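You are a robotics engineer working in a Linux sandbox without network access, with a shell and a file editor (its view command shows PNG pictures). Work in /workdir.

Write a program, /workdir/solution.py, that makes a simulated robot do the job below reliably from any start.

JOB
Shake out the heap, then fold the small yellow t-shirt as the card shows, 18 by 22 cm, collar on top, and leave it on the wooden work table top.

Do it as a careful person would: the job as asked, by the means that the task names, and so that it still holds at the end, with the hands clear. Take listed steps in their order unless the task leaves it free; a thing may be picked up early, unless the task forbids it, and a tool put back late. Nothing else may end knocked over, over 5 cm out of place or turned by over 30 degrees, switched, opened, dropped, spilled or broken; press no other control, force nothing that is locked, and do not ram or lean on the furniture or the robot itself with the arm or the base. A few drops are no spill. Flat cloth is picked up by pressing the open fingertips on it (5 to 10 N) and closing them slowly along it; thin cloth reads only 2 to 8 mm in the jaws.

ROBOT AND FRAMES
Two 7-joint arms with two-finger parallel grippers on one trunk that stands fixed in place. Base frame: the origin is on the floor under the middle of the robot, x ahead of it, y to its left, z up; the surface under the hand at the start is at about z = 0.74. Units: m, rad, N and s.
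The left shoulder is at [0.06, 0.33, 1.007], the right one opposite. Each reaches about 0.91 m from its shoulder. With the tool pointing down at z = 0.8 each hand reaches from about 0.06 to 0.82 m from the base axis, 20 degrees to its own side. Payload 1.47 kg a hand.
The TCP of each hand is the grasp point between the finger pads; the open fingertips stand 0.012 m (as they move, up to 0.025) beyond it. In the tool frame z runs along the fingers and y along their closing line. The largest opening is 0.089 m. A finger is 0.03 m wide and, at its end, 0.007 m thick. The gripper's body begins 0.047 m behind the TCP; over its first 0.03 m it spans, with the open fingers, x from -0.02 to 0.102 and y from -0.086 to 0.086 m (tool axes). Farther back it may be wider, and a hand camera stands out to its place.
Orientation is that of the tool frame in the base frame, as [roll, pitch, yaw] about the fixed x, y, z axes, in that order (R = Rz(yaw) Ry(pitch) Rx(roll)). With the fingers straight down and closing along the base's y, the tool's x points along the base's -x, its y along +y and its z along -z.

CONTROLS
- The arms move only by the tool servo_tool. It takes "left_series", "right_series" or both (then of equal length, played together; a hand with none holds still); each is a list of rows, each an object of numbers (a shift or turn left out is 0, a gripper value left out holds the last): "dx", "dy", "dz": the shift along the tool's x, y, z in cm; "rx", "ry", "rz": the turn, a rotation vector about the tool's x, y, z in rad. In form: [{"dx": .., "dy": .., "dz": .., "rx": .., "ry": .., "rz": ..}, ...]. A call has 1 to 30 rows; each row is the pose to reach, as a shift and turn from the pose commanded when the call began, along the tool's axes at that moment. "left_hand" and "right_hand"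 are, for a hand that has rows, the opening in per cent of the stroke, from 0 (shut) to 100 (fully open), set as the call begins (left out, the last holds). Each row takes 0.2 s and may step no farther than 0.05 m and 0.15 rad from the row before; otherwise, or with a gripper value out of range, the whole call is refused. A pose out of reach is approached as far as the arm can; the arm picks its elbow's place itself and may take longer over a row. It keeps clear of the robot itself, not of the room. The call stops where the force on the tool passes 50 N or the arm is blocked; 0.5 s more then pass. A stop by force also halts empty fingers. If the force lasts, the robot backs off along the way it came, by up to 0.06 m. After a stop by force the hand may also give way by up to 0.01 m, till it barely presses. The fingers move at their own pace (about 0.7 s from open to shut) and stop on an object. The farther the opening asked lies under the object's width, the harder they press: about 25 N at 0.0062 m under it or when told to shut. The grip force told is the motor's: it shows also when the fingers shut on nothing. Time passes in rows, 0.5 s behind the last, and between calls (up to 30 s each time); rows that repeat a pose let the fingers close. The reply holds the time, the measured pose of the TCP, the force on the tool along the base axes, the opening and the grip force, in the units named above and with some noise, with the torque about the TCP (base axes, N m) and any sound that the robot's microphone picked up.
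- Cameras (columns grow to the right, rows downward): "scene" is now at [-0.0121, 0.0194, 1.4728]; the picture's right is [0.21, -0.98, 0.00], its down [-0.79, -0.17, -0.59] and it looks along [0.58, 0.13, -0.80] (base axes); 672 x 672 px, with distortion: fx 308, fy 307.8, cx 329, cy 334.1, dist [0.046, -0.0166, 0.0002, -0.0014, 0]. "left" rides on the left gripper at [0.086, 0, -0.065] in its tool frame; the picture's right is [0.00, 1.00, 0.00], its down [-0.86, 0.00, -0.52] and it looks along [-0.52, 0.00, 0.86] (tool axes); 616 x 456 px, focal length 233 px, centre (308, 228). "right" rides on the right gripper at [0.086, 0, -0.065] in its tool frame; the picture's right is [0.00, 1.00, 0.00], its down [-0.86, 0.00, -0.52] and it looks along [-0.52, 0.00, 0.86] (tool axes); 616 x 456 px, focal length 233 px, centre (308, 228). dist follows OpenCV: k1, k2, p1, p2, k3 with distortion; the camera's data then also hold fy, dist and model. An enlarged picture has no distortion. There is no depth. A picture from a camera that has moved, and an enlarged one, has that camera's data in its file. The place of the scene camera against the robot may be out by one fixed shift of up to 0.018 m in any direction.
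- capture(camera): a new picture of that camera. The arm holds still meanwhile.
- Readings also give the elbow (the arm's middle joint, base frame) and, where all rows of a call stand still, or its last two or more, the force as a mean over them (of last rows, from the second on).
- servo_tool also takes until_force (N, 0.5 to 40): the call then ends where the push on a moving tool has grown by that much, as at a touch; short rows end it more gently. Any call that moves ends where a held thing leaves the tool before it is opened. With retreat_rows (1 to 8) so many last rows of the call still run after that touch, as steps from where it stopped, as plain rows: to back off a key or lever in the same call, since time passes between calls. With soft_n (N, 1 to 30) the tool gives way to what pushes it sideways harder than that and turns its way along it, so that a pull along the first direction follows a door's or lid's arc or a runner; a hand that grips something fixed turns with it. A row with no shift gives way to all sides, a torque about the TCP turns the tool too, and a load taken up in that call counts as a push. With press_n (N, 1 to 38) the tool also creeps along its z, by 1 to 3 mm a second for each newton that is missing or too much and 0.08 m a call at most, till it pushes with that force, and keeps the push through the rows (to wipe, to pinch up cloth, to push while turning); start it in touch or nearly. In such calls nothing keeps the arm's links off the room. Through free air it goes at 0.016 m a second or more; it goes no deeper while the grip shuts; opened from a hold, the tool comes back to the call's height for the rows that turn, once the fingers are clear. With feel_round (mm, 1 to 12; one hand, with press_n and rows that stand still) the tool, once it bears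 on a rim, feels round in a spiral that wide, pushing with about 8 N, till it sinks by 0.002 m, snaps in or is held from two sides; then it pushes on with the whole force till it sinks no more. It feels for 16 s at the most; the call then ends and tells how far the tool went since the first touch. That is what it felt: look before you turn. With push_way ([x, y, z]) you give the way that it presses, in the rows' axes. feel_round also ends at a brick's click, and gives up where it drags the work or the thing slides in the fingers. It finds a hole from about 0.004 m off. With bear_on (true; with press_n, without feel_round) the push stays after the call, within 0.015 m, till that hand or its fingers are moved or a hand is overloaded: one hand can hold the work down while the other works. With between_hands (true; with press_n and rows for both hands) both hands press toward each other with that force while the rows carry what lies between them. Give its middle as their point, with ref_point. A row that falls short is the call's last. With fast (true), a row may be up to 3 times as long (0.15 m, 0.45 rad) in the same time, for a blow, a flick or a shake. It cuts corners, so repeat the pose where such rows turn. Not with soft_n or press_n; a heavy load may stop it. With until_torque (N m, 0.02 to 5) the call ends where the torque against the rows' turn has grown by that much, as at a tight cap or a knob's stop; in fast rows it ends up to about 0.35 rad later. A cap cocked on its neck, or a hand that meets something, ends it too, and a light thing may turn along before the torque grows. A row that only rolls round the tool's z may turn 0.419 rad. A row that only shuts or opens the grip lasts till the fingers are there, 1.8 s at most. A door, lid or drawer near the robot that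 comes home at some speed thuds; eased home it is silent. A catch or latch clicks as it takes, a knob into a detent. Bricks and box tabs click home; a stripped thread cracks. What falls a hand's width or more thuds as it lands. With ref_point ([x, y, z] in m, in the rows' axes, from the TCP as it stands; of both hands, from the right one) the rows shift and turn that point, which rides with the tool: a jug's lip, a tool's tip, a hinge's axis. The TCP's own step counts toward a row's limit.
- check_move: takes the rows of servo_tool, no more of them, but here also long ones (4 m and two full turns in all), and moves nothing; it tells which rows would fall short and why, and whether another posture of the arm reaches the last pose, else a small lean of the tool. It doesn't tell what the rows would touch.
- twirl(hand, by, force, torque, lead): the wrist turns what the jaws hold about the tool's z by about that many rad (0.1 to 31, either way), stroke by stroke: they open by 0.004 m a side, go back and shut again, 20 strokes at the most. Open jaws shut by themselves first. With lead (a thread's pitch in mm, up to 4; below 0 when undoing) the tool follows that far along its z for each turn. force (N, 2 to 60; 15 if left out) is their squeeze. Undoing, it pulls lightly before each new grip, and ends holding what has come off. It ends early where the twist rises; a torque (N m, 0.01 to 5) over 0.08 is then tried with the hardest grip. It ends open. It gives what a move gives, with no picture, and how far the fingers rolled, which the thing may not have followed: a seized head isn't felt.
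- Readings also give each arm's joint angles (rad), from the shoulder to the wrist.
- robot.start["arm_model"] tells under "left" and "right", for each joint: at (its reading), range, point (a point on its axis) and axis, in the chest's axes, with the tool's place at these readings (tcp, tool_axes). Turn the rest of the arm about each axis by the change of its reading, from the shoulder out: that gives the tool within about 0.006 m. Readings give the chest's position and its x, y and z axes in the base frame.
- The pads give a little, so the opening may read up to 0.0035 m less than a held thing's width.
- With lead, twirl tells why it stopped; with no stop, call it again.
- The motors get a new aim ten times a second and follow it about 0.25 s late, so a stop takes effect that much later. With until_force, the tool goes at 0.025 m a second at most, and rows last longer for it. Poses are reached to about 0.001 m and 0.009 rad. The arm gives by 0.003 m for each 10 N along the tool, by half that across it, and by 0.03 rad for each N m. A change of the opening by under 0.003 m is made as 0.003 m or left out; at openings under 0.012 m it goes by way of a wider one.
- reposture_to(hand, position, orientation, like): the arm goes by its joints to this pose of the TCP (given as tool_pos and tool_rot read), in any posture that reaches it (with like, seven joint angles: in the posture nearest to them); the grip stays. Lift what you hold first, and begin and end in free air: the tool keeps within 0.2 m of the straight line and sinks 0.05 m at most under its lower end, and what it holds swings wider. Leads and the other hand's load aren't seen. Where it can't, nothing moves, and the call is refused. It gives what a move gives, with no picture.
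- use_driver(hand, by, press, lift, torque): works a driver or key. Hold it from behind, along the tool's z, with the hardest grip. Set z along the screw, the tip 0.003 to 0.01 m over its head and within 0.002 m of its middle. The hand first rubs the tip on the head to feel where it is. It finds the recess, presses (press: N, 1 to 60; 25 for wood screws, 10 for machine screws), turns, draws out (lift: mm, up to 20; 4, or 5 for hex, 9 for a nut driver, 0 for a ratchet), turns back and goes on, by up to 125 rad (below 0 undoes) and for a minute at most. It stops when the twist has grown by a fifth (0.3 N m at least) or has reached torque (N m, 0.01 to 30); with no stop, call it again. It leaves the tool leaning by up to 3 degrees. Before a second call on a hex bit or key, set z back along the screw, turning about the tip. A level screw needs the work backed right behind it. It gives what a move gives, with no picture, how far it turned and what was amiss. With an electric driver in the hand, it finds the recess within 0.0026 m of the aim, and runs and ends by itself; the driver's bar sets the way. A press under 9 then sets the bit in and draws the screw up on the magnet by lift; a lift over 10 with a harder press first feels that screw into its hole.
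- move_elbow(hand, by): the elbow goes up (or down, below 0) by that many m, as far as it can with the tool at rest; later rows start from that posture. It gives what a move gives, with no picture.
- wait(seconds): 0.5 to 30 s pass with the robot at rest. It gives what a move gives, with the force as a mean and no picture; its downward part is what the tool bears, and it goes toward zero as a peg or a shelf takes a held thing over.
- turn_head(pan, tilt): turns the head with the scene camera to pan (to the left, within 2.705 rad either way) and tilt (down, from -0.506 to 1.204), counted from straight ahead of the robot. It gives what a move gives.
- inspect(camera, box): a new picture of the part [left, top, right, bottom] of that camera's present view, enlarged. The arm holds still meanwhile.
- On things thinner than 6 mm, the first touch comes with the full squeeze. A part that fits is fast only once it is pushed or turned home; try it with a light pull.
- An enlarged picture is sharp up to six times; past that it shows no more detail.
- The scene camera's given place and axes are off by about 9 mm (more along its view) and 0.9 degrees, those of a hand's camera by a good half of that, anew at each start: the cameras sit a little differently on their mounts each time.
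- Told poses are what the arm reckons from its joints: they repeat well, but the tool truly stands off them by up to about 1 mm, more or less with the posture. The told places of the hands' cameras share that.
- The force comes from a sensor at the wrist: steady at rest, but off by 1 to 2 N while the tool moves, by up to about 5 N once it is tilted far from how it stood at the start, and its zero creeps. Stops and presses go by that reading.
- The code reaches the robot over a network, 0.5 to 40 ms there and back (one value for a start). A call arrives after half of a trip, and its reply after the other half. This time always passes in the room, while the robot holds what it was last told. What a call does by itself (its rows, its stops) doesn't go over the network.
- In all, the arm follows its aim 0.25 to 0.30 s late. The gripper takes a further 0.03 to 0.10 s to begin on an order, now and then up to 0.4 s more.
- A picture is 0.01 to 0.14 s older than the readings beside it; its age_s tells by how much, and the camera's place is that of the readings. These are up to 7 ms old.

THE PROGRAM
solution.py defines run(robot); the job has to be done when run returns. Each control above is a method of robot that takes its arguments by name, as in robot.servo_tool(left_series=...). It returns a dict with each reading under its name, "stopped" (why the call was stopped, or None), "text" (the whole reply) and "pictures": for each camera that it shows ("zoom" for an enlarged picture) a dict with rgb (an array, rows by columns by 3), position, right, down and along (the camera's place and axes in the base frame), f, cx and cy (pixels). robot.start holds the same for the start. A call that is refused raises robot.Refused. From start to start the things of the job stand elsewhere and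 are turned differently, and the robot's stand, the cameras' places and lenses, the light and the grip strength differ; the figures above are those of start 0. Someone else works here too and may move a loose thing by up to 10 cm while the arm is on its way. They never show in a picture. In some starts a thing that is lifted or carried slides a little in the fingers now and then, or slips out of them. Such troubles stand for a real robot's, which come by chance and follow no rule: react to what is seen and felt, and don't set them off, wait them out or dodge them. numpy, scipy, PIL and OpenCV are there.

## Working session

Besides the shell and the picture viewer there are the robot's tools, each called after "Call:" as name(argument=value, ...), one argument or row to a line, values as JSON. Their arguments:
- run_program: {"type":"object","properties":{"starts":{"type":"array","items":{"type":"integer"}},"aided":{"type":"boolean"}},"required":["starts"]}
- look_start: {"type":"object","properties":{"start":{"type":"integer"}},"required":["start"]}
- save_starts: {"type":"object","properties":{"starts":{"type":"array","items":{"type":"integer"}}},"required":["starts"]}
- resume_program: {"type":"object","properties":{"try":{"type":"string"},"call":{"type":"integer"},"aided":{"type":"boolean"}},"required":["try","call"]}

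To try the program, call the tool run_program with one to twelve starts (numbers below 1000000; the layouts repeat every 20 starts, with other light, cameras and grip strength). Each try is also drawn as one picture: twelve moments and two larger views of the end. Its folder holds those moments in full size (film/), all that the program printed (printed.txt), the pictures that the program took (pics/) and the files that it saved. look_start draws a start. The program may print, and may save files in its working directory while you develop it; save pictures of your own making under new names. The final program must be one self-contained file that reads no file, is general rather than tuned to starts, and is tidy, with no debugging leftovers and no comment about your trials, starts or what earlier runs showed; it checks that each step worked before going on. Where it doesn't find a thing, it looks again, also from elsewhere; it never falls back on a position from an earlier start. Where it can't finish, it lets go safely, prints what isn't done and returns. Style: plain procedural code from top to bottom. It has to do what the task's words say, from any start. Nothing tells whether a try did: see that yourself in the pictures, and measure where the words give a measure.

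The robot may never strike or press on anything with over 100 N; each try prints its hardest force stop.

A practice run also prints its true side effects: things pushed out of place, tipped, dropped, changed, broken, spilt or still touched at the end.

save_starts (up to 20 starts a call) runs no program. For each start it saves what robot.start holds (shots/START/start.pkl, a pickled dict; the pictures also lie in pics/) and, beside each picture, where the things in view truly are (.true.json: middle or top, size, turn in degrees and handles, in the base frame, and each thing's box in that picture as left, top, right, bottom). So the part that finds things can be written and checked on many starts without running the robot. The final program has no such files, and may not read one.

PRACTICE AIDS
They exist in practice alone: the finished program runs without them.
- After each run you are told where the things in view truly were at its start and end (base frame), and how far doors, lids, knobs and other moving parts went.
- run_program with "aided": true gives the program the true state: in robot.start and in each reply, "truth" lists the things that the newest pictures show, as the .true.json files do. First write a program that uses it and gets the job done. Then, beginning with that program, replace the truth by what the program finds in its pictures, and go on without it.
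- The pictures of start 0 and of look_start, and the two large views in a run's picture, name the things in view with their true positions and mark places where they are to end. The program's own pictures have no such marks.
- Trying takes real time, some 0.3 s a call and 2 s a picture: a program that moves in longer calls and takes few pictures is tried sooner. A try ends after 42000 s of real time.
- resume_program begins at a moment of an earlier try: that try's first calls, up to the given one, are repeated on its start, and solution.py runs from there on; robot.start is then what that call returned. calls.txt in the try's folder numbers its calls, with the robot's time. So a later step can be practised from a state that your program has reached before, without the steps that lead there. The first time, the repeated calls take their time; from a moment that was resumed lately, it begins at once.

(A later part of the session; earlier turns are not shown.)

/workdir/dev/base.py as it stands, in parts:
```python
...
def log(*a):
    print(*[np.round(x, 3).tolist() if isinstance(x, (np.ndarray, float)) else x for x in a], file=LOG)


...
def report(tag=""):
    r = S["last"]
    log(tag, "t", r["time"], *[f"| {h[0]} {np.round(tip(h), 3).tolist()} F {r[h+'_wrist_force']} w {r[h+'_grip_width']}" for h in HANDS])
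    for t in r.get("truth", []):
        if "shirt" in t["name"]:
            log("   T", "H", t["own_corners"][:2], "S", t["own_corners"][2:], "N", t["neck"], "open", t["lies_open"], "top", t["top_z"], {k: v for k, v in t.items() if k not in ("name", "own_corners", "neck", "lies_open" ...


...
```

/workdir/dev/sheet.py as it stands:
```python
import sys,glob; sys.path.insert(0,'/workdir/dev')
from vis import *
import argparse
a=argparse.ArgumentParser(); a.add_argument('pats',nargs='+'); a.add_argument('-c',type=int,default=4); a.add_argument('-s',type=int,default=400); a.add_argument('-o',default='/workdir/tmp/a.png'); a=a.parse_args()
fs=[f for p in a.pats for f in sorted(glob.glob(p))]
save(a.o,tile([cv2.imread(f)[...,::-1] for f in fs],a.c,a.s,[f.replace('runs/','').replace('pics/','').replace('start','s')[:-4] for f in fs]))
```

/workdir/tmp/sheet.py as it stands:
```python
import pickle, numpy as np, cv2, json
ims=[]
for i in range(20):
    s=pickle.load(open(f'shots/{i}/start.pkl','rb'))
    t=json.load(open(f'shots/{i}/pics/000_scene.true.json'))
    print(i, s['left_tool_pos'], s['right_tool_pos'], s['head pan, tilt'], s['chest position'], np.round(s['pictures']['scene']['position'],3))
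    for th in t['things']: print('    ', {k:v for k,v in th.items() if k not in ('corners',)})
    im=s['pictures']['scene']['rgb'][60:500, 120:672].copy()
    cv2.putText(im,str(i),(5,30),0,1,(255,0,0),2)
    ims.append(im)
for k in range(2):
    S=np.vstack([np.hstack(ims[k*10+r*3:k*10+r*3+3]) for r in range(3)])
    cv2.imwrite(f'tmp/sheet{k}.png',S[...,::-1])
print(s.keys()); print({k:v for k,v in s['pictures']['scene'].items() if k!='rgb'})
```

Call:
run_program(
  starts=[0,3,4,7,11,12,1,2,5,6,8,9],
  aided=true,
)

```text
start 0: the program crashed; ended at 17 s after 11 calls; force stops 0; side effects: fair tee is still touched; picture: runs/005_start0/film.png
truly, at the start (base frame, m): wooden work table top top [0.805, -0.105, 0.74], turned -90.0 degrees; small yellow t-shirt middle [0.579, 0.152, 0.774], its own corners (two of the hem, then the upper outer ends) [[0.648, 0.152, 0.742], [0.591, 0.152, 0.741], [0.55, 0.246, 0.741], [0.638, 0.07, 0.745]], the middle of its top edge [0.488, 0.157, 0.741], 21% lying open
truly, at the end (base frame, m): wooden work table top top [0.805, -0.105, 0.74], turned -90.0 degrees; small yellow t-shirt middle [0.579, 0.151, 0.773], its own corners (two of the hem, then the upper outer ends) [[0.648, 0.152, 0.742], [0.591, 0.152, 0.741], [0.55, 0.246, 0.741], [0.637, 0.071, 0.741]], the middle of its top edge [0.488, 0.157, 0.741], 21% lying open; shirt folding card middle [1.05, -0.118, 0.876], turned -105.0 degrees
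Traceback (most recent call last):
  File "solution.py", line 430, in run
    unfold()
    ~~~~~~^^
  File "solution.py", line 366, in unfold
    head = hang(mask, point)
  File "solution.py", line 313, in hang
    pinch({hand: corner_spot(mask, point)}, 40)
    ~~~~~^^^^^^^^^^^^^^^^^^^^^^^^^^^^^^^^^^^^^^
  File "solution.py", line 264, in pinch
    report("  pressed")
    ~~~~~~^^^^^^^^^^^^^
  File "solution.py", line 141, in report
    log("   T", "H", t["own_corners"][:2], "S", t["own_corners"][2:], "N", t["neck"], "open", t["lies_open"], "top", t["top_z"], {k: v for k, v in t.items() if k not in ("name", "own_corners", "neck", "lies_open", "top_z", "corners", "centre")})
                     ~^^^^^^^^^^^^^^^
KeyError: 'own_corners'

start 3: the program crashed; ended at 15 s after 11 calls; force stops 0; side effects: fair tee is still touched; picture: runs/005_start3/film.png
truly, at the start (base frame, m): wooden work table top top [0.805, -0.105, 0.74], turned -90.0 degrees; small yellow t-shirt middle [0.579, 0.152, 0.774], its own corners (two of the hem, then the upper outer ends) [[0.648, 0.152, 0.742], [0.591, 0.152, 0.741], [0.55, 0.246, 0.741], [0.638, 0.07, 0.745]], the middle of its top edge [0.488, 0.157, 0.741], 21% lying open
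truly, at the end (base frame, m): wooden work table top top [0.805, -0.105, 0.74], turned -90.0 degrees; small yellow t-shirt middle [0.579, 0.152, 0.773], its own corners (two of the hem, then the upper outer ends) [[0.648, 0.152, 0.742], [0.591, 0.152, 0.741], [0.55, 0.245, 0.741], [0.637, 0.07, 0.741]], the middle of its top edge [0.488, 0.157, 0.741], 21% lying open; shirt folding card middle [1.067, -0.035, 0.876], turned -96.0 degrees
Traceback (most recent call last):
  File "solution.py", line 430, in run
    unfold()
    ~~~~~~^^
  File "solution.py", line 366, in unfold
    head = hang(mask, point)
  File "solution.py", line 313, in hang
    pinch({hand: corner_spot(mask, point)}, 40)
    ~~~~~^^^^^^^^^^^^^^^^^^^^^^^^^^^^^^^^^^^^^^
  File "solution.py", line 264, in pinch
    report("  pressed")
    ~~~~~~^^^^^^^^^^^^^
  File "solution.py", line 141, in report
    log("   T", "H", t["own_corners"][:2], "S", t["own_corners"][2:], "N", t["neck"], "open", t["lies_open"], "top", t["top_z"], {k: v for k, v in t.items() if k not in ("name", "own_corners", "neck", "lies_open", "top_z", "corners", "centre")})
                     ~^^^^^^^^^^^^^^^
KeyError: 'own_corners'

start 4: the program crashed; ended at 15 s after 11 calls; force stops 0; side effects: fair tee is still touched; picture: runs/005_start4/film.png
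truly, at the start (base frame, m): wooden work table top top [0.805, -0.105, 0.74], turned -90.0 degrees; small yellow t-shirt middle [0.579, 0.152, 0.774], its own corners (two of the hem, then the upper outer ends) [[0.648, 0.152, 0.742], [0.591, 0.152, 0.741], [0.55, 0.246, 0.741], [0.638, 0.07, 0.745]], the middle of its top edge [0.488, 0.157, 0.741], 21% lying open
truly, at the end (base frame, m): wooden work table top top [0.805, -0.105, 0.74], turned -90.0 degrees; small yellow t-shirt middle [0.579, 0.152, 0.773], its own corners (two of the hem, then the upper outer ends) [[0.648, 0.152, 0.742], [0.591, 0.152, 0.741], [0.55, 0.246, 0.741], [0.638, 0.07, 0.743]], the middle of its top edge [0.488, 0.157, 0.741], 21% lying open; shirt folding card middle [1.067, -0.063, 0.876], turned -91.0 degrees
Traceback (most recent call last):
  File "solution.py", line 430, in run
    unfold()
    ~~~~~~^^
  File "solution.py", line 366, in unfold
    head = hang(mask, point)
  File "solution.py", line 313, in hang
    pinch({hand: corner_spot(mask, point)}, 40)
    ~~~~~^^^^^^^^^^^^^^^^^^^^^^^^^^^^^^^^^^^^^^
  File "solution.py", line 264, in pinch
    report("  pressed")
    ~~~~~~^^^^^^^^^^^^^
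  File "solution.py", line 141, in report
    log("   T", "H", t["own_corners"][:2], "S", t["own_corners"][2:], "N", t["neck"], "open", t["lies_open"], "top", t["top_z"], {k: v for k, v in t.items() if k not in ("name", "own_corners", "neck", "lies_open", "top_z", "corners", "centre")})
                     ~^^^^^^^^^^^^^^^
KeyError: 'own_corners'

start 7: the program crashed; ended at 15 s after 11 calls; force stops 0; side effects: fair tee is still touched; picture: runs/005_start7/film.png
truly, at the start (base frame, m): wooden work table top top [0.805, -0.105, 0.74], turned -90.0 degrees; small yellow t-shirt middle [0.579, 0.152, 0.774], its own corners (two of the hem, then the upper outer ends) [[0.648, 0.152, 0.742], [0.591, 0.152, 0.741], [0.55, 0.246, 0.741], [0.638, 0.07, 0.745]], the middle of its top edge [0.488, 0.157, 0.741], 21% lying open
truly, at the end (base frame, m): wooden work table top top [0.805, -0.105, 0.74], turned -90.0 degrees; small yellow t-shirt middle [0.579, 0.152, 0.773], its own corners (two of the hem, then the upper outer ends) [[0.648, 0.152, 0.742], [0.591, 0.152, 0.741], [0.55, 0.246, 0.741], [0.638, 0.07, 0.74]], the middle of its top edge [0.488, 0.157, 0.741], 21% lying open; shirt folding card middle [1.064, -0.014, 0.876], turned -81.0 degrees
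Traceback (most recent call last):
  File "solution.py", line 430, in run
    unfold()
    ~~~~~~^^
  File "solution.py", line 366, in unfold
    head = hang(mask, point)
  File "solution.py", line 313, in hang
    pinch({hand: corner_spot(mask, point)}, 40)
    ~~~~~^^^^^^^^^^^^^^^^^^^^^^^^^^^^^^^^^^^^^^
  File "solution.py", line 264, in pinch
    report("  pressed")
    ~~~~~~^^^^^^^^^^^^^
  File "solution.py", line 141, in report
    log("   T", "H", t["own_corners"][:2], "S", t["own_corners"][2:], "N", t["neck"], "open", t["lies_open"], "top", t["top_z"], {k: v for k, v in t.items() if k not in ("name", "own_corners", "neck", "lies_open", "top_z", "corners", "centre")})
                     ~^^^^^^^^^^^^^^^
KeyError: 'own_corners'

start 11: the program crashed; ended at 15 s after 11 calls; force stops 0; side effects: fair tee is still touched; picture: runs/005_start11/film.png
truly, at the start (base frame, m): wooden work table top top [0.805, -0.105, 0.74], turned -90.0 degrees; small yellow t-shirt middle [0.579, 0.152, 0.774], its own corners (two of the hem, then the upper outer ends) [[0.648, 0.152, 0.742], [0.591, 0.152, 0.741], [0.55, 0.246, 0.741], [0.638, 0.07, 0.745]], the middle of its top edge [0.488, 0.157, 0.741], 21% lying open
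truly, at the end (base frame, m): wooden work table top top [0.805, -0.105, 0.74], turned -90.0 degrees; small yellow t-shirt middle [0.579, 0.152, 0.773], its own corners (two of the hem, then the upper outer ends) [[0.648, 0.152, 0.742], [0.591, 0.152, 0.741], [0.55, 0.246, 0.741], [0.637, 0.07, 0.743]], the middle of its top edge [0.488, 0.157, 0.741], 21% lying open; shirt folding card middle [1.077, -0.026, 0.876], turned -77.0 degrees
Traceback (most recent call last):
  File "solution.py", line 430, in run
    unfold()
    ~~~~~~^^
  File "solution.py", line 366, in unfold
    head = hang(mask, point)
  File "solution.py", line 313, in hang
    pinch({hand: corner_spot(mask, point)}, 40)
    ~~~~~^^^^^^^^^^^^^^^^^^^^^^^^^^^^^^^^^^^^^^
  File "solution.py", line 264, in pinch
    report("  pressed")
    ~~~~~~^^^^^^^^^^^^^
  File "solution.py", line 141, in report
    log("   T", "H", t["own_corners"][:2], "S", t["own_corners"][2:], "N", t["neck"], "open", t["lies_open"], "top", t["top_z"], {k: v for k, v in t.items() if k not in ("name", "own_corners", "neck", "lies_open", "top_z", "corners", "centre")})
                     ~^^^^^^^^^^^^^^^
KeyError: 'own_corners'

start 12: the program crashed; ended at 16 s after 11 calls; force stops 0; side effects: fair tee is still touched; picture: runs/005_start12/film.png
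truly, at the start (base frame, m): wooden work table top top [0.805, -0.105, 0.74], turned -90.0 degrees; small yellow t-shirt middle [0.579, 0.152, 0.774], its own corners (two of the hem, then the upper outer ends) [[0.648, 0.152, 0.742], [0.591, 0.152, 0.741], [0.55, 0.246, 0.741], [0.638, 0.07, 0.745]], the middle of its top edge [0.488, 0.157, 0.741], 21% lying open
truly, at the end (base frame, m): wooden work table top top [0.805, -0.105, 0.74], turned -90.0 degrees; small yellow t-shirt middle [0.579, 0.151, 0.773], its own corners (two of the hem, then the upper outer ends) [[0.648, 0.152, 0.742], [0.591, 0.152, 0.741], [0.55, 0.246, 0.741], [0.637, 0.069, 0.74]], the middle of its top edge [0.488, 0.157, 0.741], 21% lying open; shirt folding card middle [1.062, -0.102, 0.876], turned -80.0 degrees
Traceback (most recent call last):
  File "solution.py", line 430, in run
    unfold()
    ~~~~~~^^
  File "solution.py", line 366, in unfold
    head = hang(mask, point)
  File "solution.py", line 313, in hang
    pinch({hand: corner_spot(mask, point)}, 40)
    ~~~~~^^^^^^^^^^^^^^^^^^^^^^^^^^^^^^^^^^^^^^
  File "solution.py", line 264, in pinch
    report("  pressed")
    ~~~~~~^^^^^^^^^^^^^
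  File "solution.py", line 141, in report
    log("   T", "H", t["own_corners"][:2], "S", t["own_corners"][2:], "N", t["neck"], "open", t["lies_open"], "top", t["top_z"], {k: v for k, v in t.items() if k not in ("name", "own_corners", "neck", "lies_open", "top_z", "corners", "centre")})
                     ~^^^^^^^^^^^^^^^
KeyError: 'own_corners'

start 1: the program crashed; ended at 77 s after 46 calls; force stops 0; side effects: none; picture: runs/005_start1/film.png
truly, at the start (base frame, m): wooden work table top top [0.805, -0.105, 0.74], turned -90.0 degrees; small yellow t-shirt middle [0.591, 0.158, 0.774], its own corners (two of the hem, then the upper outer ends) [[0.522, 0.158, 0.742], [0.579, 0.158, 0.741], [0.62, 0.064, 0.741], [0.532, 0.24, 0.745]], the middle of its top edge [0.682, 0.153, 0.741], 20% lying open
truly, at the end (base frame, m): wooden work table top top [0.805, -0.105, 0.74], turned -90.0 degrees; small yellow t-shirt middle [0.775, -0.033, 0.749], its own corners (two of the hem, then the upper outer ends) [[0.835, 0.225, 0.755], [0.604, 0.079, 0.742], [0.741, -0.126, 0.747], [0.658, -0.024, 0.748]], the middle of its top edge [0.853, -0.187, 0.742], 48% lying open; shirt folding card middle [1.08, 0.02, 0.876], turned -101.0 degrees; water bottle middle [0.6, 0.61, 0.906], turned 90.0 degrees
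Traceback (most recent call last):
  File "solution.py", line 430, in run
    unfold()
    ~~~~~~^^
  File "solution.py", line 380, in unfold
    let_go(HANDS)
    ~~~~~~^^^^^^^
  File "solution.py", line 274, in let_go
    report("  released")
    ~~~~~~^^^^^^^^^^^^^^
  File "solution.py", line 141, in report
    log("   T", "H", t["own_corners"][:2], "S", t["own_corners"][2:], "N", t["neck"], "open", t["lies_open"], "top", t["top_z"], {k: v for k, v in t.items() if k not in ("name", "own_corners", "neck", "lies_open", "top_z", "corners", "centre")})
                     ~^^^^^^^^^^^^^^^
KeyError: 'own_corners'

start 2: the program crashed; ended at 65 s after 43 calls; force stops 0; side effects: none; picture: runs/005_start2/film.png
truly, at the start (base frame, m): wooden work table top top [0.805, -0.105, 0.74], turned -90.0 degrees; small yellow t-shirt middle [0.591, 0.158, 0.774], its own corners (two of the hem, then the upper outer ends) [[0.522, 0.158, 0.742], [0.579, 0.158, 0.741], [0.62, 0.064, 0.741], [0.532, 0.24, 0.745]], the middle of its top edge [0.682, 0.153, 0.741], 20% lying open
truly, at the end (base frame, m): wooden work table top top [0.805, -0.105, 0.74], turned -90.0 degrees; small yellow t-shirt middle [0.75, -0.009, 0.746], its own corners (two of the hem, then the upper outer ends) [[0.815, 0.257, 0.743], [0.638, 0.024, 0.749], [0.797, -0.251, 0.761], [0.567, 0.099, 0.749]], the middle of its top edge [0.663, -0.143, 0.743], 59% lying open; water bottle middle [0.6, 0.61, 0.906], turned 90.0 degrees; shirt folding card middle [1.125, -0.017, 0.876], turned -91.0 degrees; mill crank middle [1.105, -0.535, 0.907], turned -90.0 degrees
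Traceback (most recent call last):
  File "solution.py", line 430, in run
    unfold()
    ~~~~~~^^
  File "solution.py", line 380, in unfold
    let_go(HANDS)
    ~~~~~~^^^^^^^
  File "solution.py", line 274, in let_go
    report("  released")
    ~~~~~~^^^^^^^^^^^^^^
  File "solution.py", line 141, in report
    log("   T", "H", t["own_corners"][:2], "S", t["own_corners"][2:], "N", t["neck"], "open", t["lies_open"], "top", t["top_z"], {k: v for k, v in t.items() if k not in ("name", "own_corners", "neck", "lies_open", "top_z", "corners", "centre")})
                     ~^^^^^^^^^^^^^^^
KeyError: 'own_corners'

start 5: the program crashed; ended at 73 s after 45 calls; force stops 0; side effects: none; picture: runs/005_start5/film.png
truly, at the start (base frame, m): wooden work table top top [0.805, -0.105, 0.74], turned -90.0 degrees; small yellow t-shirt middle [0.591, 0.158, 0.774], its own corners (two of the hem, then the upper outer ends) [[0.522, 0.158, 0.742], [0.579, 0.158, 0.741], [0.62, 0.064, 0.741], [0.532, 0.24, 0.745]], the middle of its top edge [0.682, 0.153, 0.741], 20% lying open
truly, at the end (base frame, m): wooden work table top top [0.805, -0.105, 0.74], turned -90.0 degrees; small yellow t-shirt middle [0.78, -0.044, 0.752], its own corners (two of the hem, then the upper outer ends) [[0.815, 0.219, 0.756], [0.599, 0.046, 0.742], [0.773, -0.056, 0.768], [0.682, -0.055, 0.748]], the middle of its top edge [0.785, -0.211, 0.745], 42% lying open; shirt folding card middle [1.088, 0.017, 0.876], turned -93.0 degrees; mill crank middle [1.105, -0.535, 0.907], turned -90.0 degrees; water bottle middle [0.6, 0.61, 0.906], turned 90.0 degrees
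Traceback (most recent call last):
  File "solution.py", line 430, in run
    unfold()
    ~~~~~~^^
  File "solution.py", line 380, in unfold
    let_go(HANDS)
    ~~~~~~^^^^^^^
  File "solution.py", line 274, in let_go
    report("  released")
    ~~~~~~^^^^^^^^^^^^^^
  File "solution.py", line 141, in report
    log("   T", "H", t["own_corners"][:2], "S", t["own_corners"][2:], "N", t["neck"], "open", t["lies_open"], "top", t["top_z"], {k: v for k, v in t.items() if k not in ("name", "own_corners", "neck", "lies_open", "top_z", "corners", "centre")})
                     ~^^^^^^^^^^^^^^^
KeyError: 'own_corners'

start 6: the program crashed; ended at 72 s after 44 calls; force stops 0; side effects: none; picture: runs/005_start6/film.png
truly, at the start (base frame, m): wooden work table top top [0.805, -0.105, 0.74], turned -90.0 degrees; small yellow t-shirt middle [0.591, 0.158, 0.774], its own corners (two of the hem, then the upper outer ends) [[0.522, 0.158, 0.742], [0.579, 0.158, 0.741], [0.62, 0.064, 0.741], [0.532, 0.24, 0.745]], the middle of its top edge [0.682, 0.153, 0.741], 20% lying open
truly, at the end (base frame, m): wooden work table top top [0.805, -0.105, 0.74], turned -90.0 degrees; small yellow t-shirt middle [0.751, 0.015, 0.746], its own corners (two of the hem, then the upper outer ends) [[0.819, 0.279, 0.742], [0.838, 0.084, 0.742], [0.866, -0.228, 0.742], [0.558, 0.123, 0.748]], the middle of its top edge [0.632, -0.122, 0.745], 65% lying open; shirt folding card middle [1.094, -0.045, 0.876], turned -88.0 degrees; water bottle middle [0.6, 0.61, 0.906], turned 90.0 degrees; mill crank middle [1.105, -0.535, 0.907], turned -90.0 degrees; mill hopper middle [1.105, -0.575, 0.85], turned -90.0 degrees
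Traceback (most recent call last):
  File "solution.py", line 430, in run
    unfold()
    ~~~~~~^^
  File "solution.py", line 380, in unfold
    let_go(HANDS)
    ~~~~~~^^^^^^^
  File "solution.py", line 274, in let_go
    report("  released")
    ~~~~~~^^^^^^^^^^^^^^
  File "solution.py", line 141, in report
    log("   T", "H", t["own_corners"][:2], "S", t["own_corners"][2:], "N", t["neck"], "open", t["lies_open"], "top", t["top_z"], {k: v for k, v in t.items() if k not in ("name", "own_corners", "neck", "lies_open", "top_z", "corners", "centre")})
                     ~^^^^^^^^^^^^^^^
KeyError: 'own_corners'

start 8: the program crashed; ended at 81 s after 49 calls; force stops 0; side effects: none; picture: runs/005_start8/film.png
truly, at the start (base frame, m): wooden work table top top [0.805, -0.105, 0.74], turned -90.0 degrees; small yellow t-shirt middle [0.591, 0.158, 0.774], its own corners (two of the hem, then the upper outer ends) [[0.522, 0.158, 0.742], [0.579, 0.158, 0.741], [0.62, 0.064, 0.741], [0.532, 0.24, 0.745]], the middle of its top edge [0.682, 0.153, 0.741], 20% lying open
truly, at the end (base frame, m): wooden work table top top [0.805, -0.105, 0.74], turned -90.0 degrees; small yellow t-shirt middle [0.58, 0.291, 0.757], its own corners (two of the hem, then the upper outer ends) [[0.827, 0.329, 0.76], [0.555, 0.35, 0.771], [0.445, 0.158, 0.749], [0.517, 0.419, 0.746]], the middle of its top edge [0.462, 0.33, 0.745], 37% lying open; shirt folding card middle [1.056, -0.096, 0.876], turned -106.0 degrees; water bottle middle [0.6, 0.61, 0.906], turned 90.0 degrees; mill crank middle [1.105, -0.535, 0.907], turned -90.0 degrees; knurled setting ring middle [1.105, -0.575, 0.884], turned -90.0 degrees; mill hopper middle [1.105, -0.575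, 0.85], turned -90.0 degrees; knurled top nut middle [1.105, -0.575, 0.91], turned -90.0 degrees; spice mill body middle [1.104, -0.575, 0.826], turned -90.0 degrees
Traceback (most recent call last):
  File "solution.py", line 430, in run
    unfold()
    ~~~~~~^^
  File "solution.py", line 380, in unfold
    let_go(HANDS)
    ~~~~~~^^^^^^^
  File "solution.py", line 274, in let_go
    report("  released")
    ~~~~~~^^^^^^^^^^^^^^
  File "solution.py", line 141, in report
    log("   T", "H", t["own_corners"][:2], "S", t["own_corners"][2:], "N", t["neck"], "open", t["lies_open"], "top", t["top_z"], {k: v for k, v in t.items() if k not in ("name", "own_corners", "neck", "lies_open", "top_z", "corners", "centre")})
                     ~^^^^^^^^^^^^^^^
KeyError: 'own_corners'

start 9: the program crashed; ended at 71 s after 43 calls; force stops 0; side effects: none; picture: runs/005_start9/film.png
truly, at the start (base frame, m): wooden work table top top [0.805, -0.105, 0.74], turned -90.0 degrees; small yellow t-shirt middle [0.591, 0.158, 0.774], its own corners (two of the hem, then the upper outer ends) [[0.522, 0.158, 0.742], [0.579, 0.158, 0.741], [0.62, 0.064, 0.741], [0.532, 0.24, 0.745]], the middle of its top edge [0.682, 0.153, 0.741], 20% lying open
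truly, at the end (base frame, m): wooden work table top top [0.805, -0.105, 0.74], turned -90.0 degrees; small yellow t-shirt middle [0.756, 0.011, 0.746], its own corners (two of the hem, then the upper outer ends) [[0.825, 0.267, 0.763], [0.736, 0.049, 0.742], [0.856, -0.242, 0.741], [0.566, 0.13, 0.747]], the middle of its top edge [0.633, -0.119, 0.742], 66% lying open; shirt folding card middle [1.058, 0.001, 0.876], turned -98.0 degrees; water bottle middle [0.6, 0.61, 0.906], turned 90.0 degrees; mill crank middle [1.105, -0.535, 0.907], turned -90.0 degrees; mill hopper middle [1.105, -0.575, 0.85], turned -90.0 degrees
Traceback (most recent call last):
  File "solution.py", line 430, in run
    unfold()
    ~~~~~~^^
  File "solution.py", line 380, in unfold
    let_go(HANDS)
    ~~~~~~^^^^^^^
  File "solution.py", line 274, in let_go
    report("  released")
    ~~~~~~^^^^^^^^^^^^^^
  File "solution.py", line 141, in report
    log("   T", "H", t["own_corners"][:2], "S", t["own_corners"][2:], "N", t["neck"], "open", t["lies_open"], "top", t["top_z"], {k: v for k, v in t.items() if k not in ("name", "own_corners", "neck", "lies_open", "top_z", "corners", "centre")})
                     ~^^^^^^^^^^^^^^^
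KeyError: 'own_corners'
```

```bash
cd /workdir; sed -i 's/if "shirt" in t\["name"\]/if "own_corners" in t/' dev/base.py; ls runs/005_start9; cut -c1-170 runs/005_start9/log.txt | grep -v "   T " | head -60; python3 dev/sheet.py 'runs/005_start[125689]/d*.jpg' -c 6 -s 320; ls runs/005_start[125689]/d*.jpg | wc -l
```

```text
calls.txt
d01_heap.jpg
d02_hang.jpg
d03_line.jpg
d04_hang.jpg
d05_line.jpg
d06_pair.jpg
film
film.png
log.txt
pics
printed.txt
solution.py
start 9 07:00:07 {'radial': 1, 'far': 6, 'hem_x': 1, 'inward': 1}
     servo 2 rows 1.1 s 7 real  
     servo 1 rows 0.9 s 4 real  
look heap t 10.8 | l [0.621, 0.15, 1.101] F [-0.2, -0.4, 0.1] w 0.0888 | r [0.62, -0.15, 1.1] F [0.1, 0.2, -0.2] w 0.0888
   area 0.028
   pinch left [0.514, 0.25] lean 0.0 heading 0.523
     servo 4 rows 2.2 s 13 real  
     servo 3 rows 1.1 s 43 real  
     servo 4 rows 1.4 s 118 real  
  pressed t 15.5 | l [0.515, 0.249, 0.746] F [-0.9, -0.5, 4.6] w 0.036 | r [0.402, -0.46, 1.121] F [0.3, 0.0, 0.0] w 0.0888
     servo 3 rows 1.5 s 151 real  
  closed t 17.0 | l [0.516, 0.249, 0.746] F [0.1, -1.3, 6.9] w 0.002 | r [0.402, -0.46, 1.121] F [0.1, -0.1, 0.1] w 0.0888
     servo 14 rows 3.8 s 243 real  
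  hanging t 20.8 | l [0.523, 0.268, 1.348] F [-0.1, -0.2, -0.5] w 0.002 | r [0.402, -0.46, 1.121] F [0.2, 0.0, -0.2] w 0.0888
     servo 13 rows 4.0 s 195 real  
  laid t 24.8 | l [0.538, -0.288, 0.759] F [-0.1, 0.1, 0.0] w 0.002 | r [0.402, -0.46, 1.121] F [0.1, 0.2, 0.0] w 0.0888
     servo 6 rows 2.5 s 115 real  
  released t 27.3 | l [0.527, -0.277, 0.851] F [-0.2, -0.2, 0.1] w 0.0536 | r [0.402, -0.46, 1.121] F [-0.1, 0.1, -0.2] w 0.0888
     servo 6 rows 2.6 s 17 real  
     servo 1 rows 1.6 s 10 real  
look line t 31.5 | l [0.621, 0.153, 1.101] F [-0.1, -0.3, 0.2] w 0.0883 | r [0.619, -0.152, 1.1] F [0.1, 0.1, -0.1] w 0.0888
   area 0.057
   length 0.481
   pinch left [0.53, 0.168] lean 0.0 heading 0.183
     servo 4 rows 2.1 s 12 real  
     servo 3 rows 1.4 s 45 real  
     servo 4 rows 1.3 s 73 real  
  pressed t 36.3 | l [0.531, 0.167, 0.746] F [-0.9, 0.1, 5.3] w 0.0356 | r [0.398, -0.459, 1.12] F [-0.2, 0.3, -0.1] w 0.0888
     servo 3 rows 1.5 s 83 real  
  closed t 37.8 | l [0.532, 0.166, 0.747] F [-1.1, -1.7, 6.6] w 0.0028 | r [0.398, -0.459, 1.12] F [0.0, 0.3, -0.1] w 0.0888
     servo 14 rows 4.6 s 191 real  
  hanging t 42.4 | l [0.521, 0.268, 1.346] F [-0.2, -0.1, -0.3] w 0.0028 | r [0.399, -0.459, 1.12] F [0.0, 0.1, 0.0] w 0.0888
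     servo 13 rows 3.2 s 164 real  
  laid t 45.6 | l [0.542, -0.289, 0.761] F [0.1, 0.3, 2.0] w 0.0028 | r [0.399, -0.459, 1.12] F [0.2, 0.2, -0.1] w 0.0888
     servo 6 rows 1.9 s 89 real  
  released t 47.5 | l [0.532, -0.276, 0.852] F [0.1, -0.1, 0.6] w 0.0528 | r [0.399, -0.459, 1.12] F [0.0, 0.1, 0.0] w 0.0888
     servo 6 rows 2.6 s 18 real  
     servo 1 rows 1.5 s 10 real  
look line t 51.6 | l [0.619, 0.151, 1.101] F [-0.2, -0.1, 0.1] w 0.0888 | r [0.62, -0.15, 1.1] F [0.5, 0.3, -0.2] w 0.0888
   area 0.051
   length 0.513
   pinch left [0.489, 0.196] lean 0.0 heading 0.286
   pinch right [0.563, -0.288] lean 0.0 heading 0.584
     servo 4 rows 2.2 s 14 real  
     servo 3 rows 1.9 s 69 real  
     servo 4 rows 1.3 s 92 real  
  pressed t 57.0 | l [0.49, 0.195, 0.743] F [-1.2, -0.4, 5.3] w 0.036 | r [0.564, -0.289, 0.742] F [-1.0, -0.2, 5.9] w 0.0351
     servo 3 rows 2.4 s 168 real  
  closed t 59.4 | l [0.491, 0.195, 0.743] F [-0.6, -2.1, 5.2] w 0.0024 | r [0.565, -0.287, 0.743] F [-0.9, 2.1, 6.9] w 0.0032
     servo 6 rows 2.5 s 198 real  
  raised t 61.9 | l [0.441, 0.239, 1.106] F [-0.2, -0.6, -0.2] w 0.0024 | r [0.439, -0.239, 1.105] F [-0.1, 0.7, 0.0] w 0.0032
     servo 1 rows 1.5 s 98 real  
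   half 0.25 tension 0.95
     servo 1 rows 0.7 s 44 real  
   half 0.261 tension 2.25
     servo 6 rows 1.8 s 58 real  
  shaken t 65.9 | l [0.44, 0.26, 1.11] F [-0.5, -2.2, -0.1] w 0.0024 | r [0.44, -0.262, 1.111] F [-0.5, 2.0, 0.1] w 0.0032
     servo 9 rows 2.3 s 54 real  
     servo 6 rows 2.5 s 23 real  
  released t 70.7 | l [0.8, 0.263, 0.853] F [-0.1, -0.2, 0.1] w 0.0532 | r [0.8, -0.261, 0.854] F [0.1, 0.3, -0.2] w 0.0536
36
```

View /workdir/tmp/a.png

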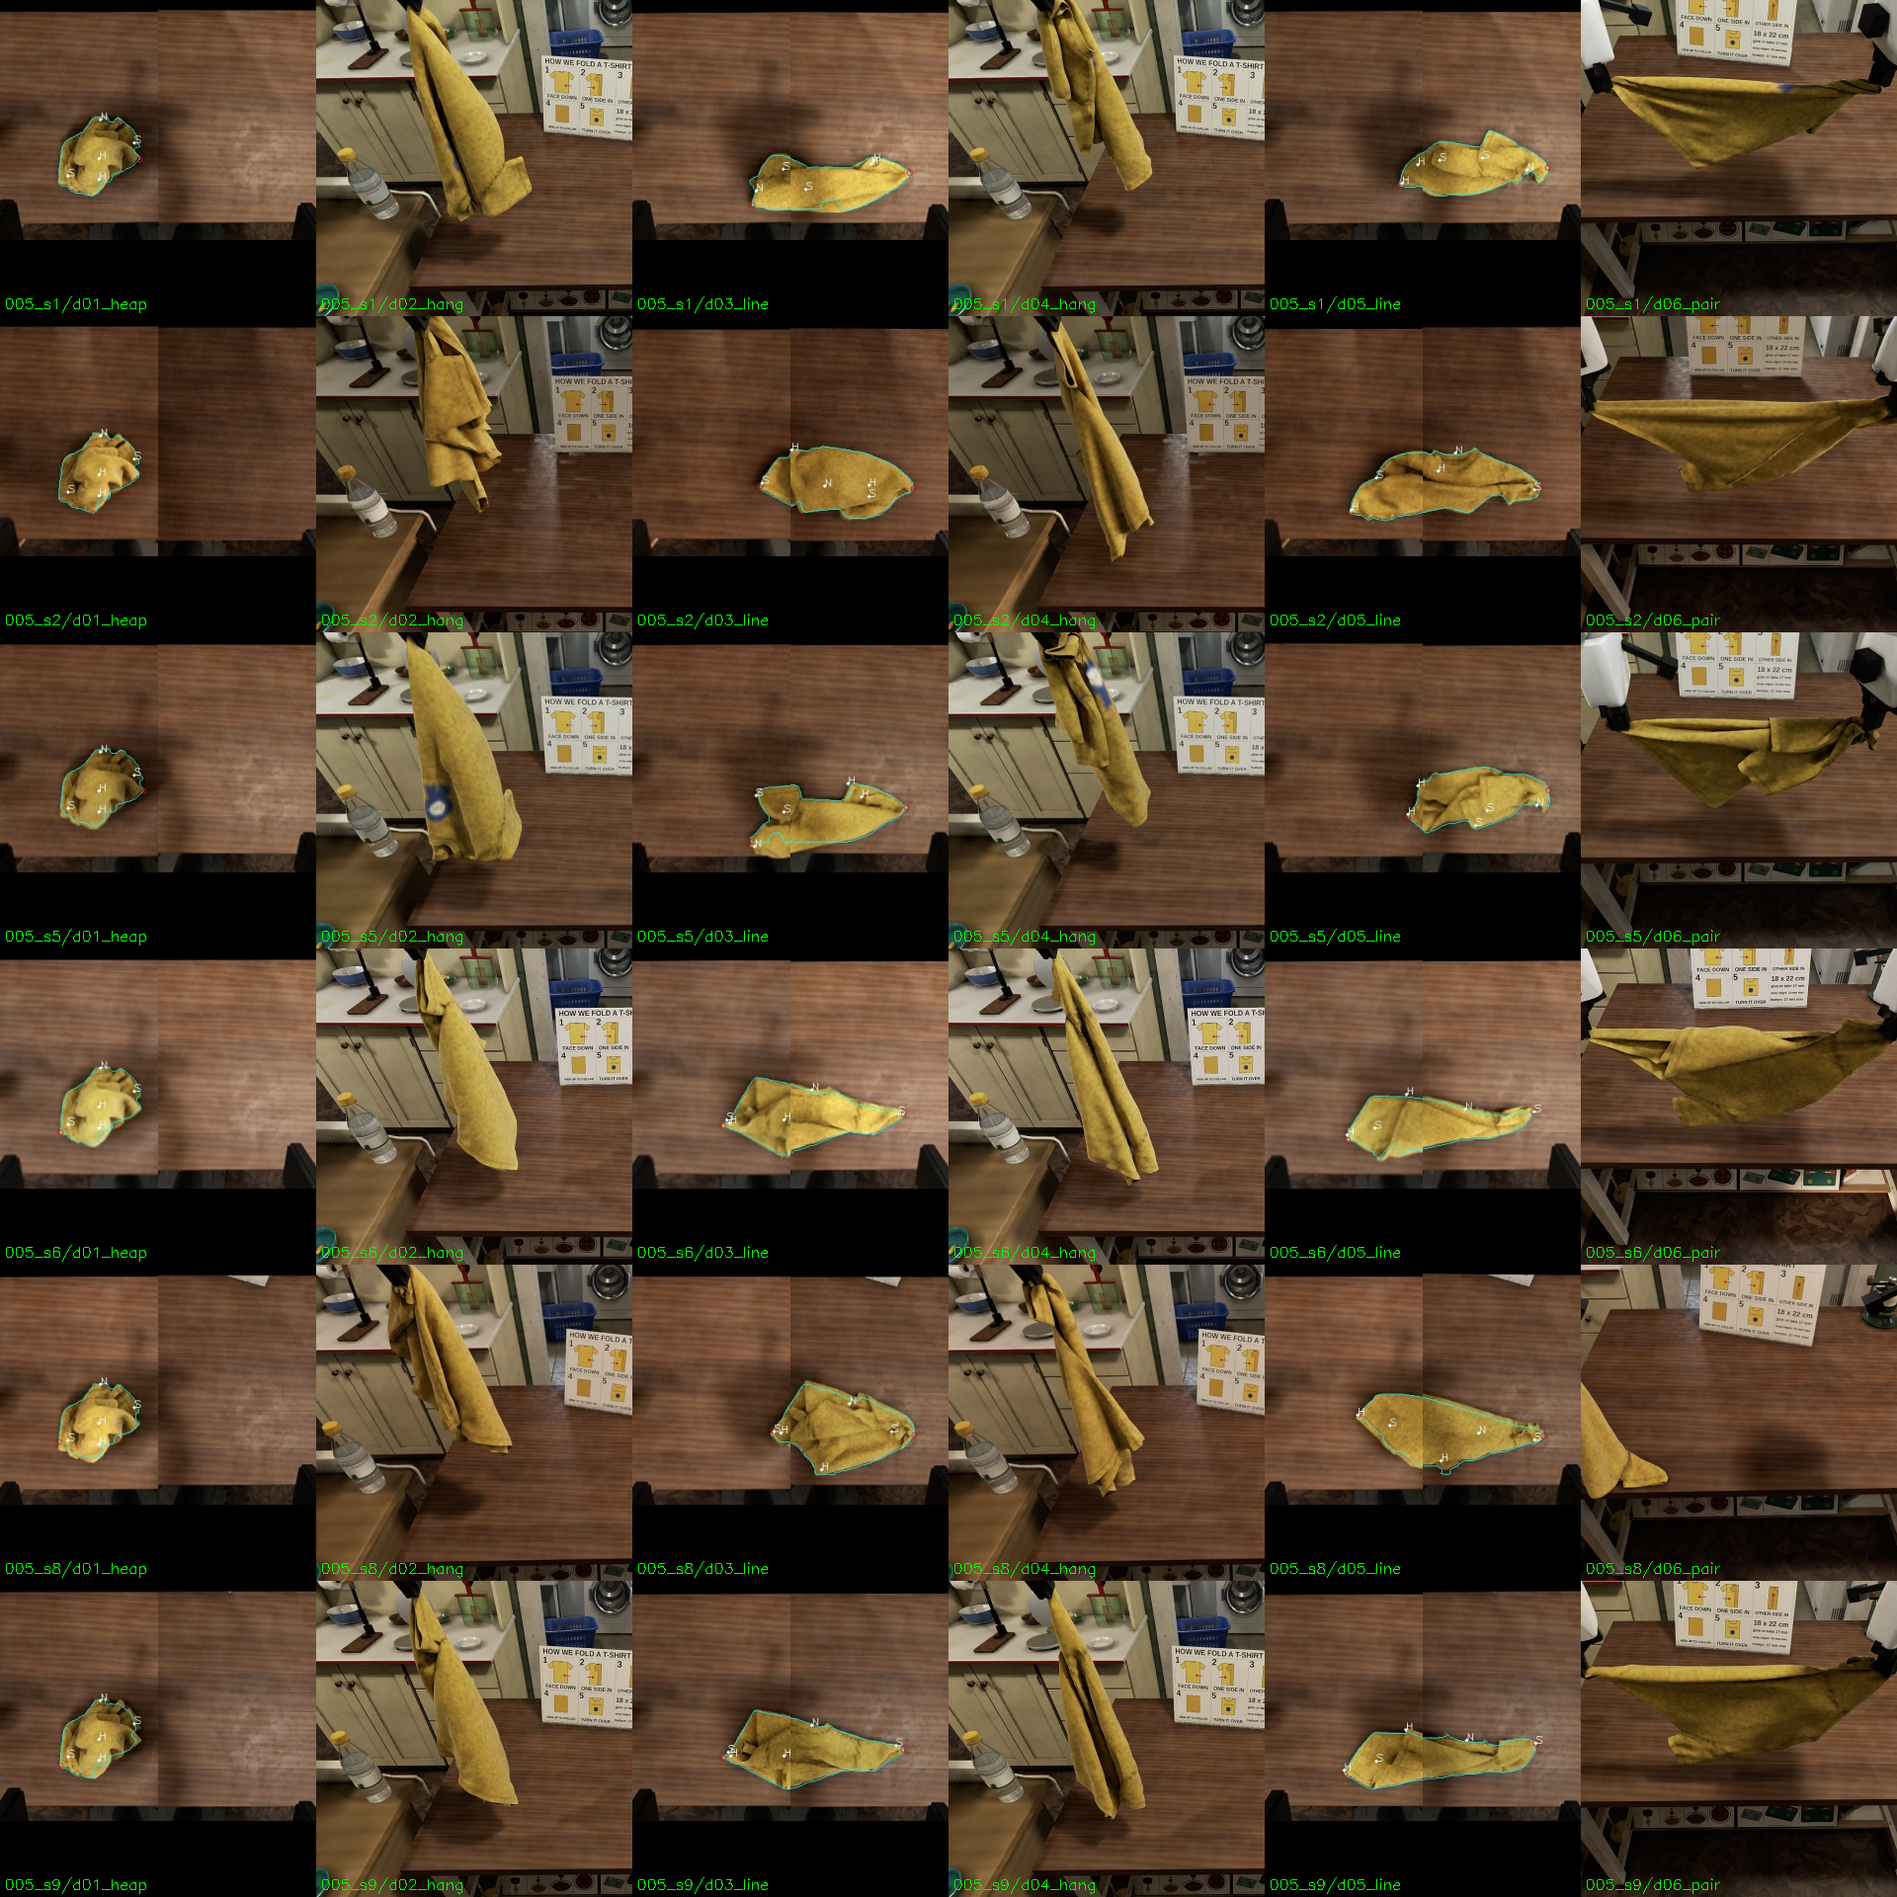

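```bash
cd /workdir; python3 - <<'E'
import re,glob,ast,numpy as np
D={}
for f in glob.glob('runs/005*/log.txt'):
    for l in open(f):
        m=re.match(r'\s+T H (\[\[.*?\]\]) S (\[\[.*?\]\]) N (\[.*?\])',l)
        if m:
            P=np.array(ast.literal_eval(m[1])+ast.literal_eval(m[2])+[ast.literal_eval(m[3])])
            for i in range(5):
                for j in range(i): D.setdefault('H1 H2 S1 S2 N'.split()[j]+'H1 H2 S1 S2 N'.split()[i],[]).append(np.linalg.norm(P[i]-P[j]))
for k,v in D.items(): print(k,np.round(sorted(v)[-4:],3))
E
grep -A1 -E "pinch|closed|raised" runs/005_start8/log.txt | tail -14 | cut -c1-200; python3 dev/sheet.py 'runs/005_start[12569]/film/11*' -c 3 -s 660; ls runs/005_start9/film
```

```text
H1H2 [0.296 0.297 0.302 0.311]
H1S1 [0.516 0.521 0.527 0.534]
H2S1 [0.351 0.353 0.355 0.357]
H1S2 [0.329 0.332 0.333 0.354]
H2S2 [0.449 0.453 0.486 0.488]
S1S2 [0.472 0.473 0.482 0.486]
H1N [0.441 0.442 0.446 0.451]
H2N [0.359 0.359 0.361 0.364]
S1N [0.248 0.251 0.255 0.257]
S2N [0.259 0.259 0.26  0.26 ]
     servo 6 rows 2.0 s 9 real  
--
  closed t 42.4 | l [0.56, 0.027, 0.745] F [0.7, 0.5, 5.9] w 0.0068 | r [0.398, -0.459, 1.12] F [-0.4, 0.4, 0.1] w 0.0889
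   T H [[0.454, -0.083, 0.742], [0.557, 0.022, 0.74]] S [[0.56, 0.039, 0.75], [0.555, -0.267, 0.76]] N [0.63, -0.155, 0.762] open 0.39 top 0.783 {}
--
   pinch left [0.603, 0.152] lean 0.0 heading -1.527
   pinch right [0.545, -0.302] lean 0.0 heading 1.54
     servo 6 rows 2.0 s 7 real  
--
  closed t 66.5 | l [0.604, 0.151, 0.743] F [-0.5, 0.4, 5.7] w 0.0031 | r [0.548, -0.301, 0.744] F [1.0, 0.1, 5.9] w 0.0081
   T H [[0.602, 0.177, 0.749], [0.478, -0.048, 0.742]] S [[0.551, -0.299, 0.775], [0.574, 0.088, 0.741]] N [0.551, -0.148, 0.741] open 0.4 top 0.781 {}
--
  raised t 68.8 | l [0.439, 0.222, 1.106] F [0.1, -0.1, 0.0] w 0.0031 | r [0.439, -0.222, 1.107] F [-0.3, 0.3, -0.3] w 0.0073
   T H [[0.437, 0.247, 1.113], [0.405, 0.023, 0.9]] S [[0.443, -0.22, 1.138], [0.475, 0.074, 0.806]] N [0.472, -0.152, 0.935] open 0.19 top 1.141 {}
00_0s.png
01_8s.png
02_9s.png
03_14s.png
04_21s.png
05_27s.png
06_42s.png
07_47s.png
08_54s.png
09_59s.png
10_66s.png
11_71s.png
```

View /workdir/tmp/a.png

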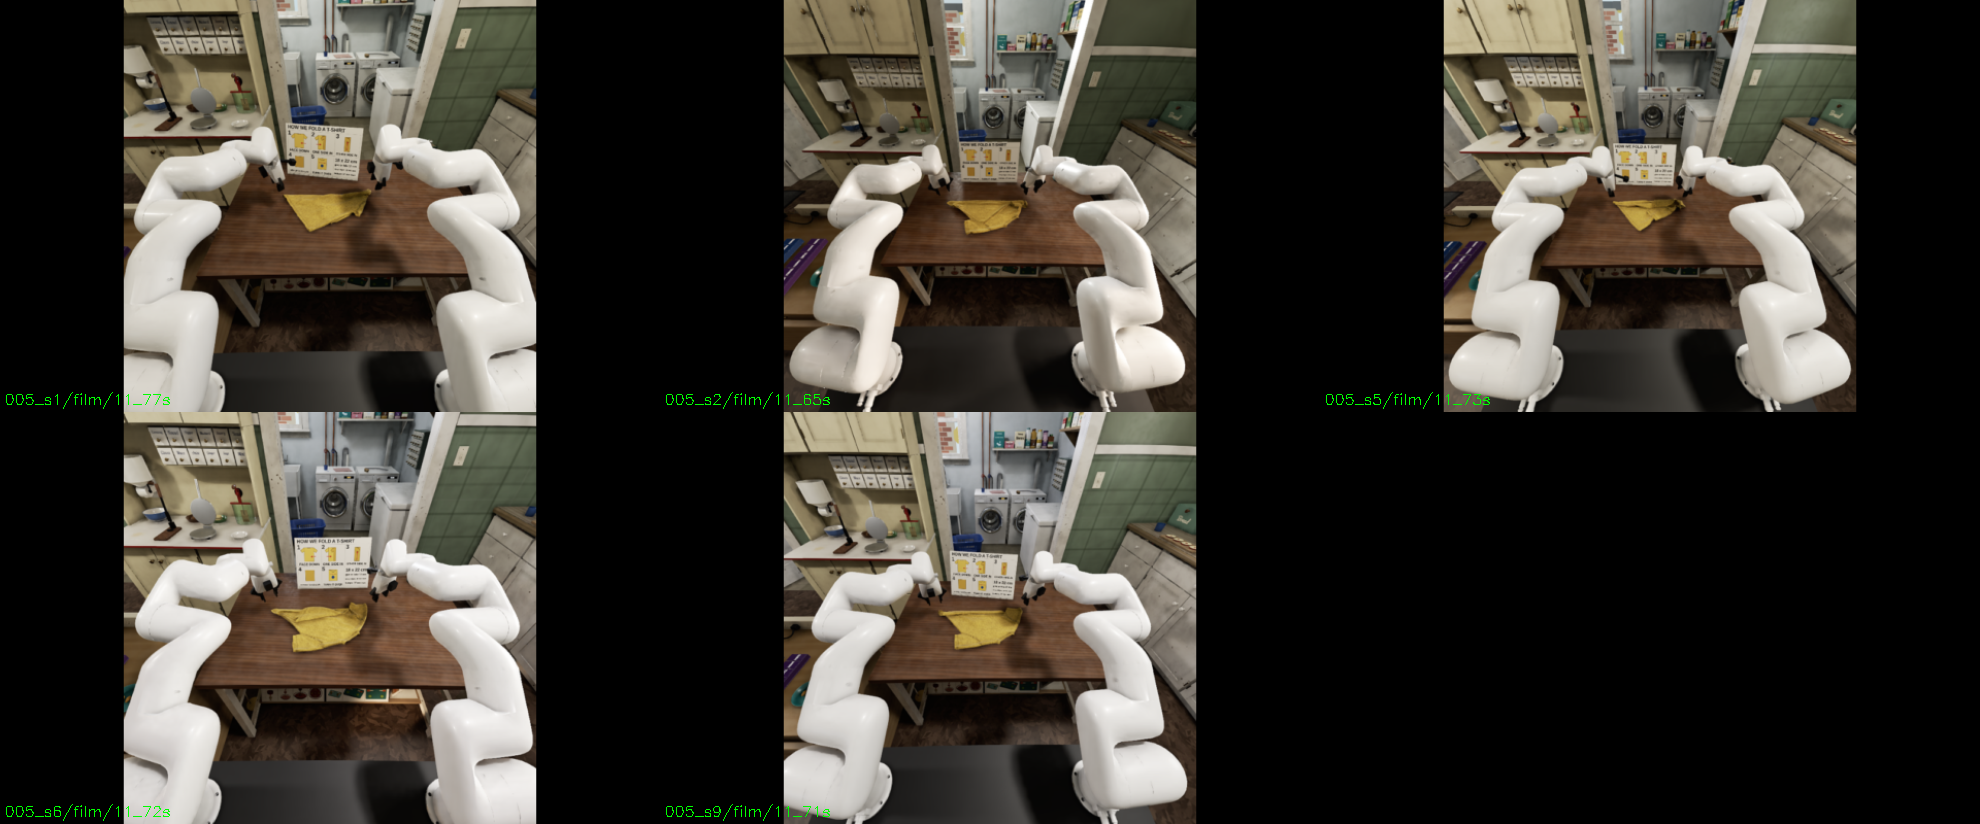

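```bash
cd /workdir; tail -28 runs/005_start8/log.txt | cut -c1-220; grep -h -E "stopped|left the|MISS" runs/005_start*/log.txt | head
```

```text
  closed t 66.5 | l [0.604, 0.151, 0.743] F [-0.5, 0.4, 5.7] w 0.0031 | r [0.548, -0.301, 0.744] F [1.0, 0.1, 5.9] w 0.0081
   T H [[0.602, 0.177, 0.749], [0.478, -0.048, 0.742]] S [[0.551, -0.299, 0.775], [0.574, 0.088, 0.741]] N [0.551, -0.148, 0.741] open 0.4 top 0.781 {}
     servo 6 rows 2.3 s 118 real  
  raised t 68.8 | l [0.439, 0.222, 1.106] F [0.1, -0.1, 0.0] w 0.0031 | r [0.439, -0.222, 1.107] F [-0.3, 0.3, -0.3] w 0.0073
   T H [[0.437, 0.247, 1.113], [0.405, 0.023, 0.9]] S [[0.443, -0.22, 1.138], [0.475, 0.074, 0.806]] N [0.472, -0.152, 0.935] open 0.19 top 1.141 {}
     servo 1 rows 0.7 s 41 real  
   half 0.234 tension 0.451
     servo 1 rows 0.8 s 47 real  
   half 0.245 tension 1.449
     servo 1 rows 1.1 s 56 real stopped in row 1 (right hand): the held thing left the tool; the commanded pose is now the measured one 
   half 0.256 tension -0.1
     servo 1 rows 0.8 s 31 real  
   half 0.267 tension 0.05
     servo 1 rows 0.7 s 36 real  
   half 0.278 tension 0.15
     servo 1 rows 0.8 s 34 real  
   half 0.289 tension 0.1
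     servo 1 rows 0.7 s 29 real  
   half 0.3 tension 0.1
     servo 1 rows 0.8 s 24 real  
   half 0.311 tension 0.15
     servo 6 rows 1.9 s 92 real  
  shaken t 77.1 | l [0.44, 0.311, 1.11] F [0.0, 0.5, -0.5] w 0.0031 | r [0.44, -0.312, 1.11] F [-0.2, 0.4, 0.1] w 0.0
   T H [[0.437, 0.336, 1.117], [0.433, 0.325, 0.842]] S [[0.438, 0.154, 0.745], [0.449, 0.372, 0.786]] N [0.438, 0.332, 0.742] open 0.15 top 1.123 {}
     servo 9 rows 2.4 s 133 real  
     servo 6 rows 1.8 s 60 real  
  released t 81.3 | l [0.801, 0.309, 0.855] F [0.7, -0.2, 0.5] w 0.0536 | r [0.801, -0.311, 0.854] F [-0.7, -0.3, 0.2] w 0.0533
   T H [[0.827, 0.329, 0.76], [0.555, 0.35, 0.771]] S [[0.445, 0.158, 0.749], [0.517, 0.419, 0.746]] N [0.462, 0.33, 0.745] open 0.37 top 0.817 {}
     servo 1 rows 1.1 s 56 real stopped in row 1 (right hand): the held thing left the tool; the commanded pose is now the measured one 
```

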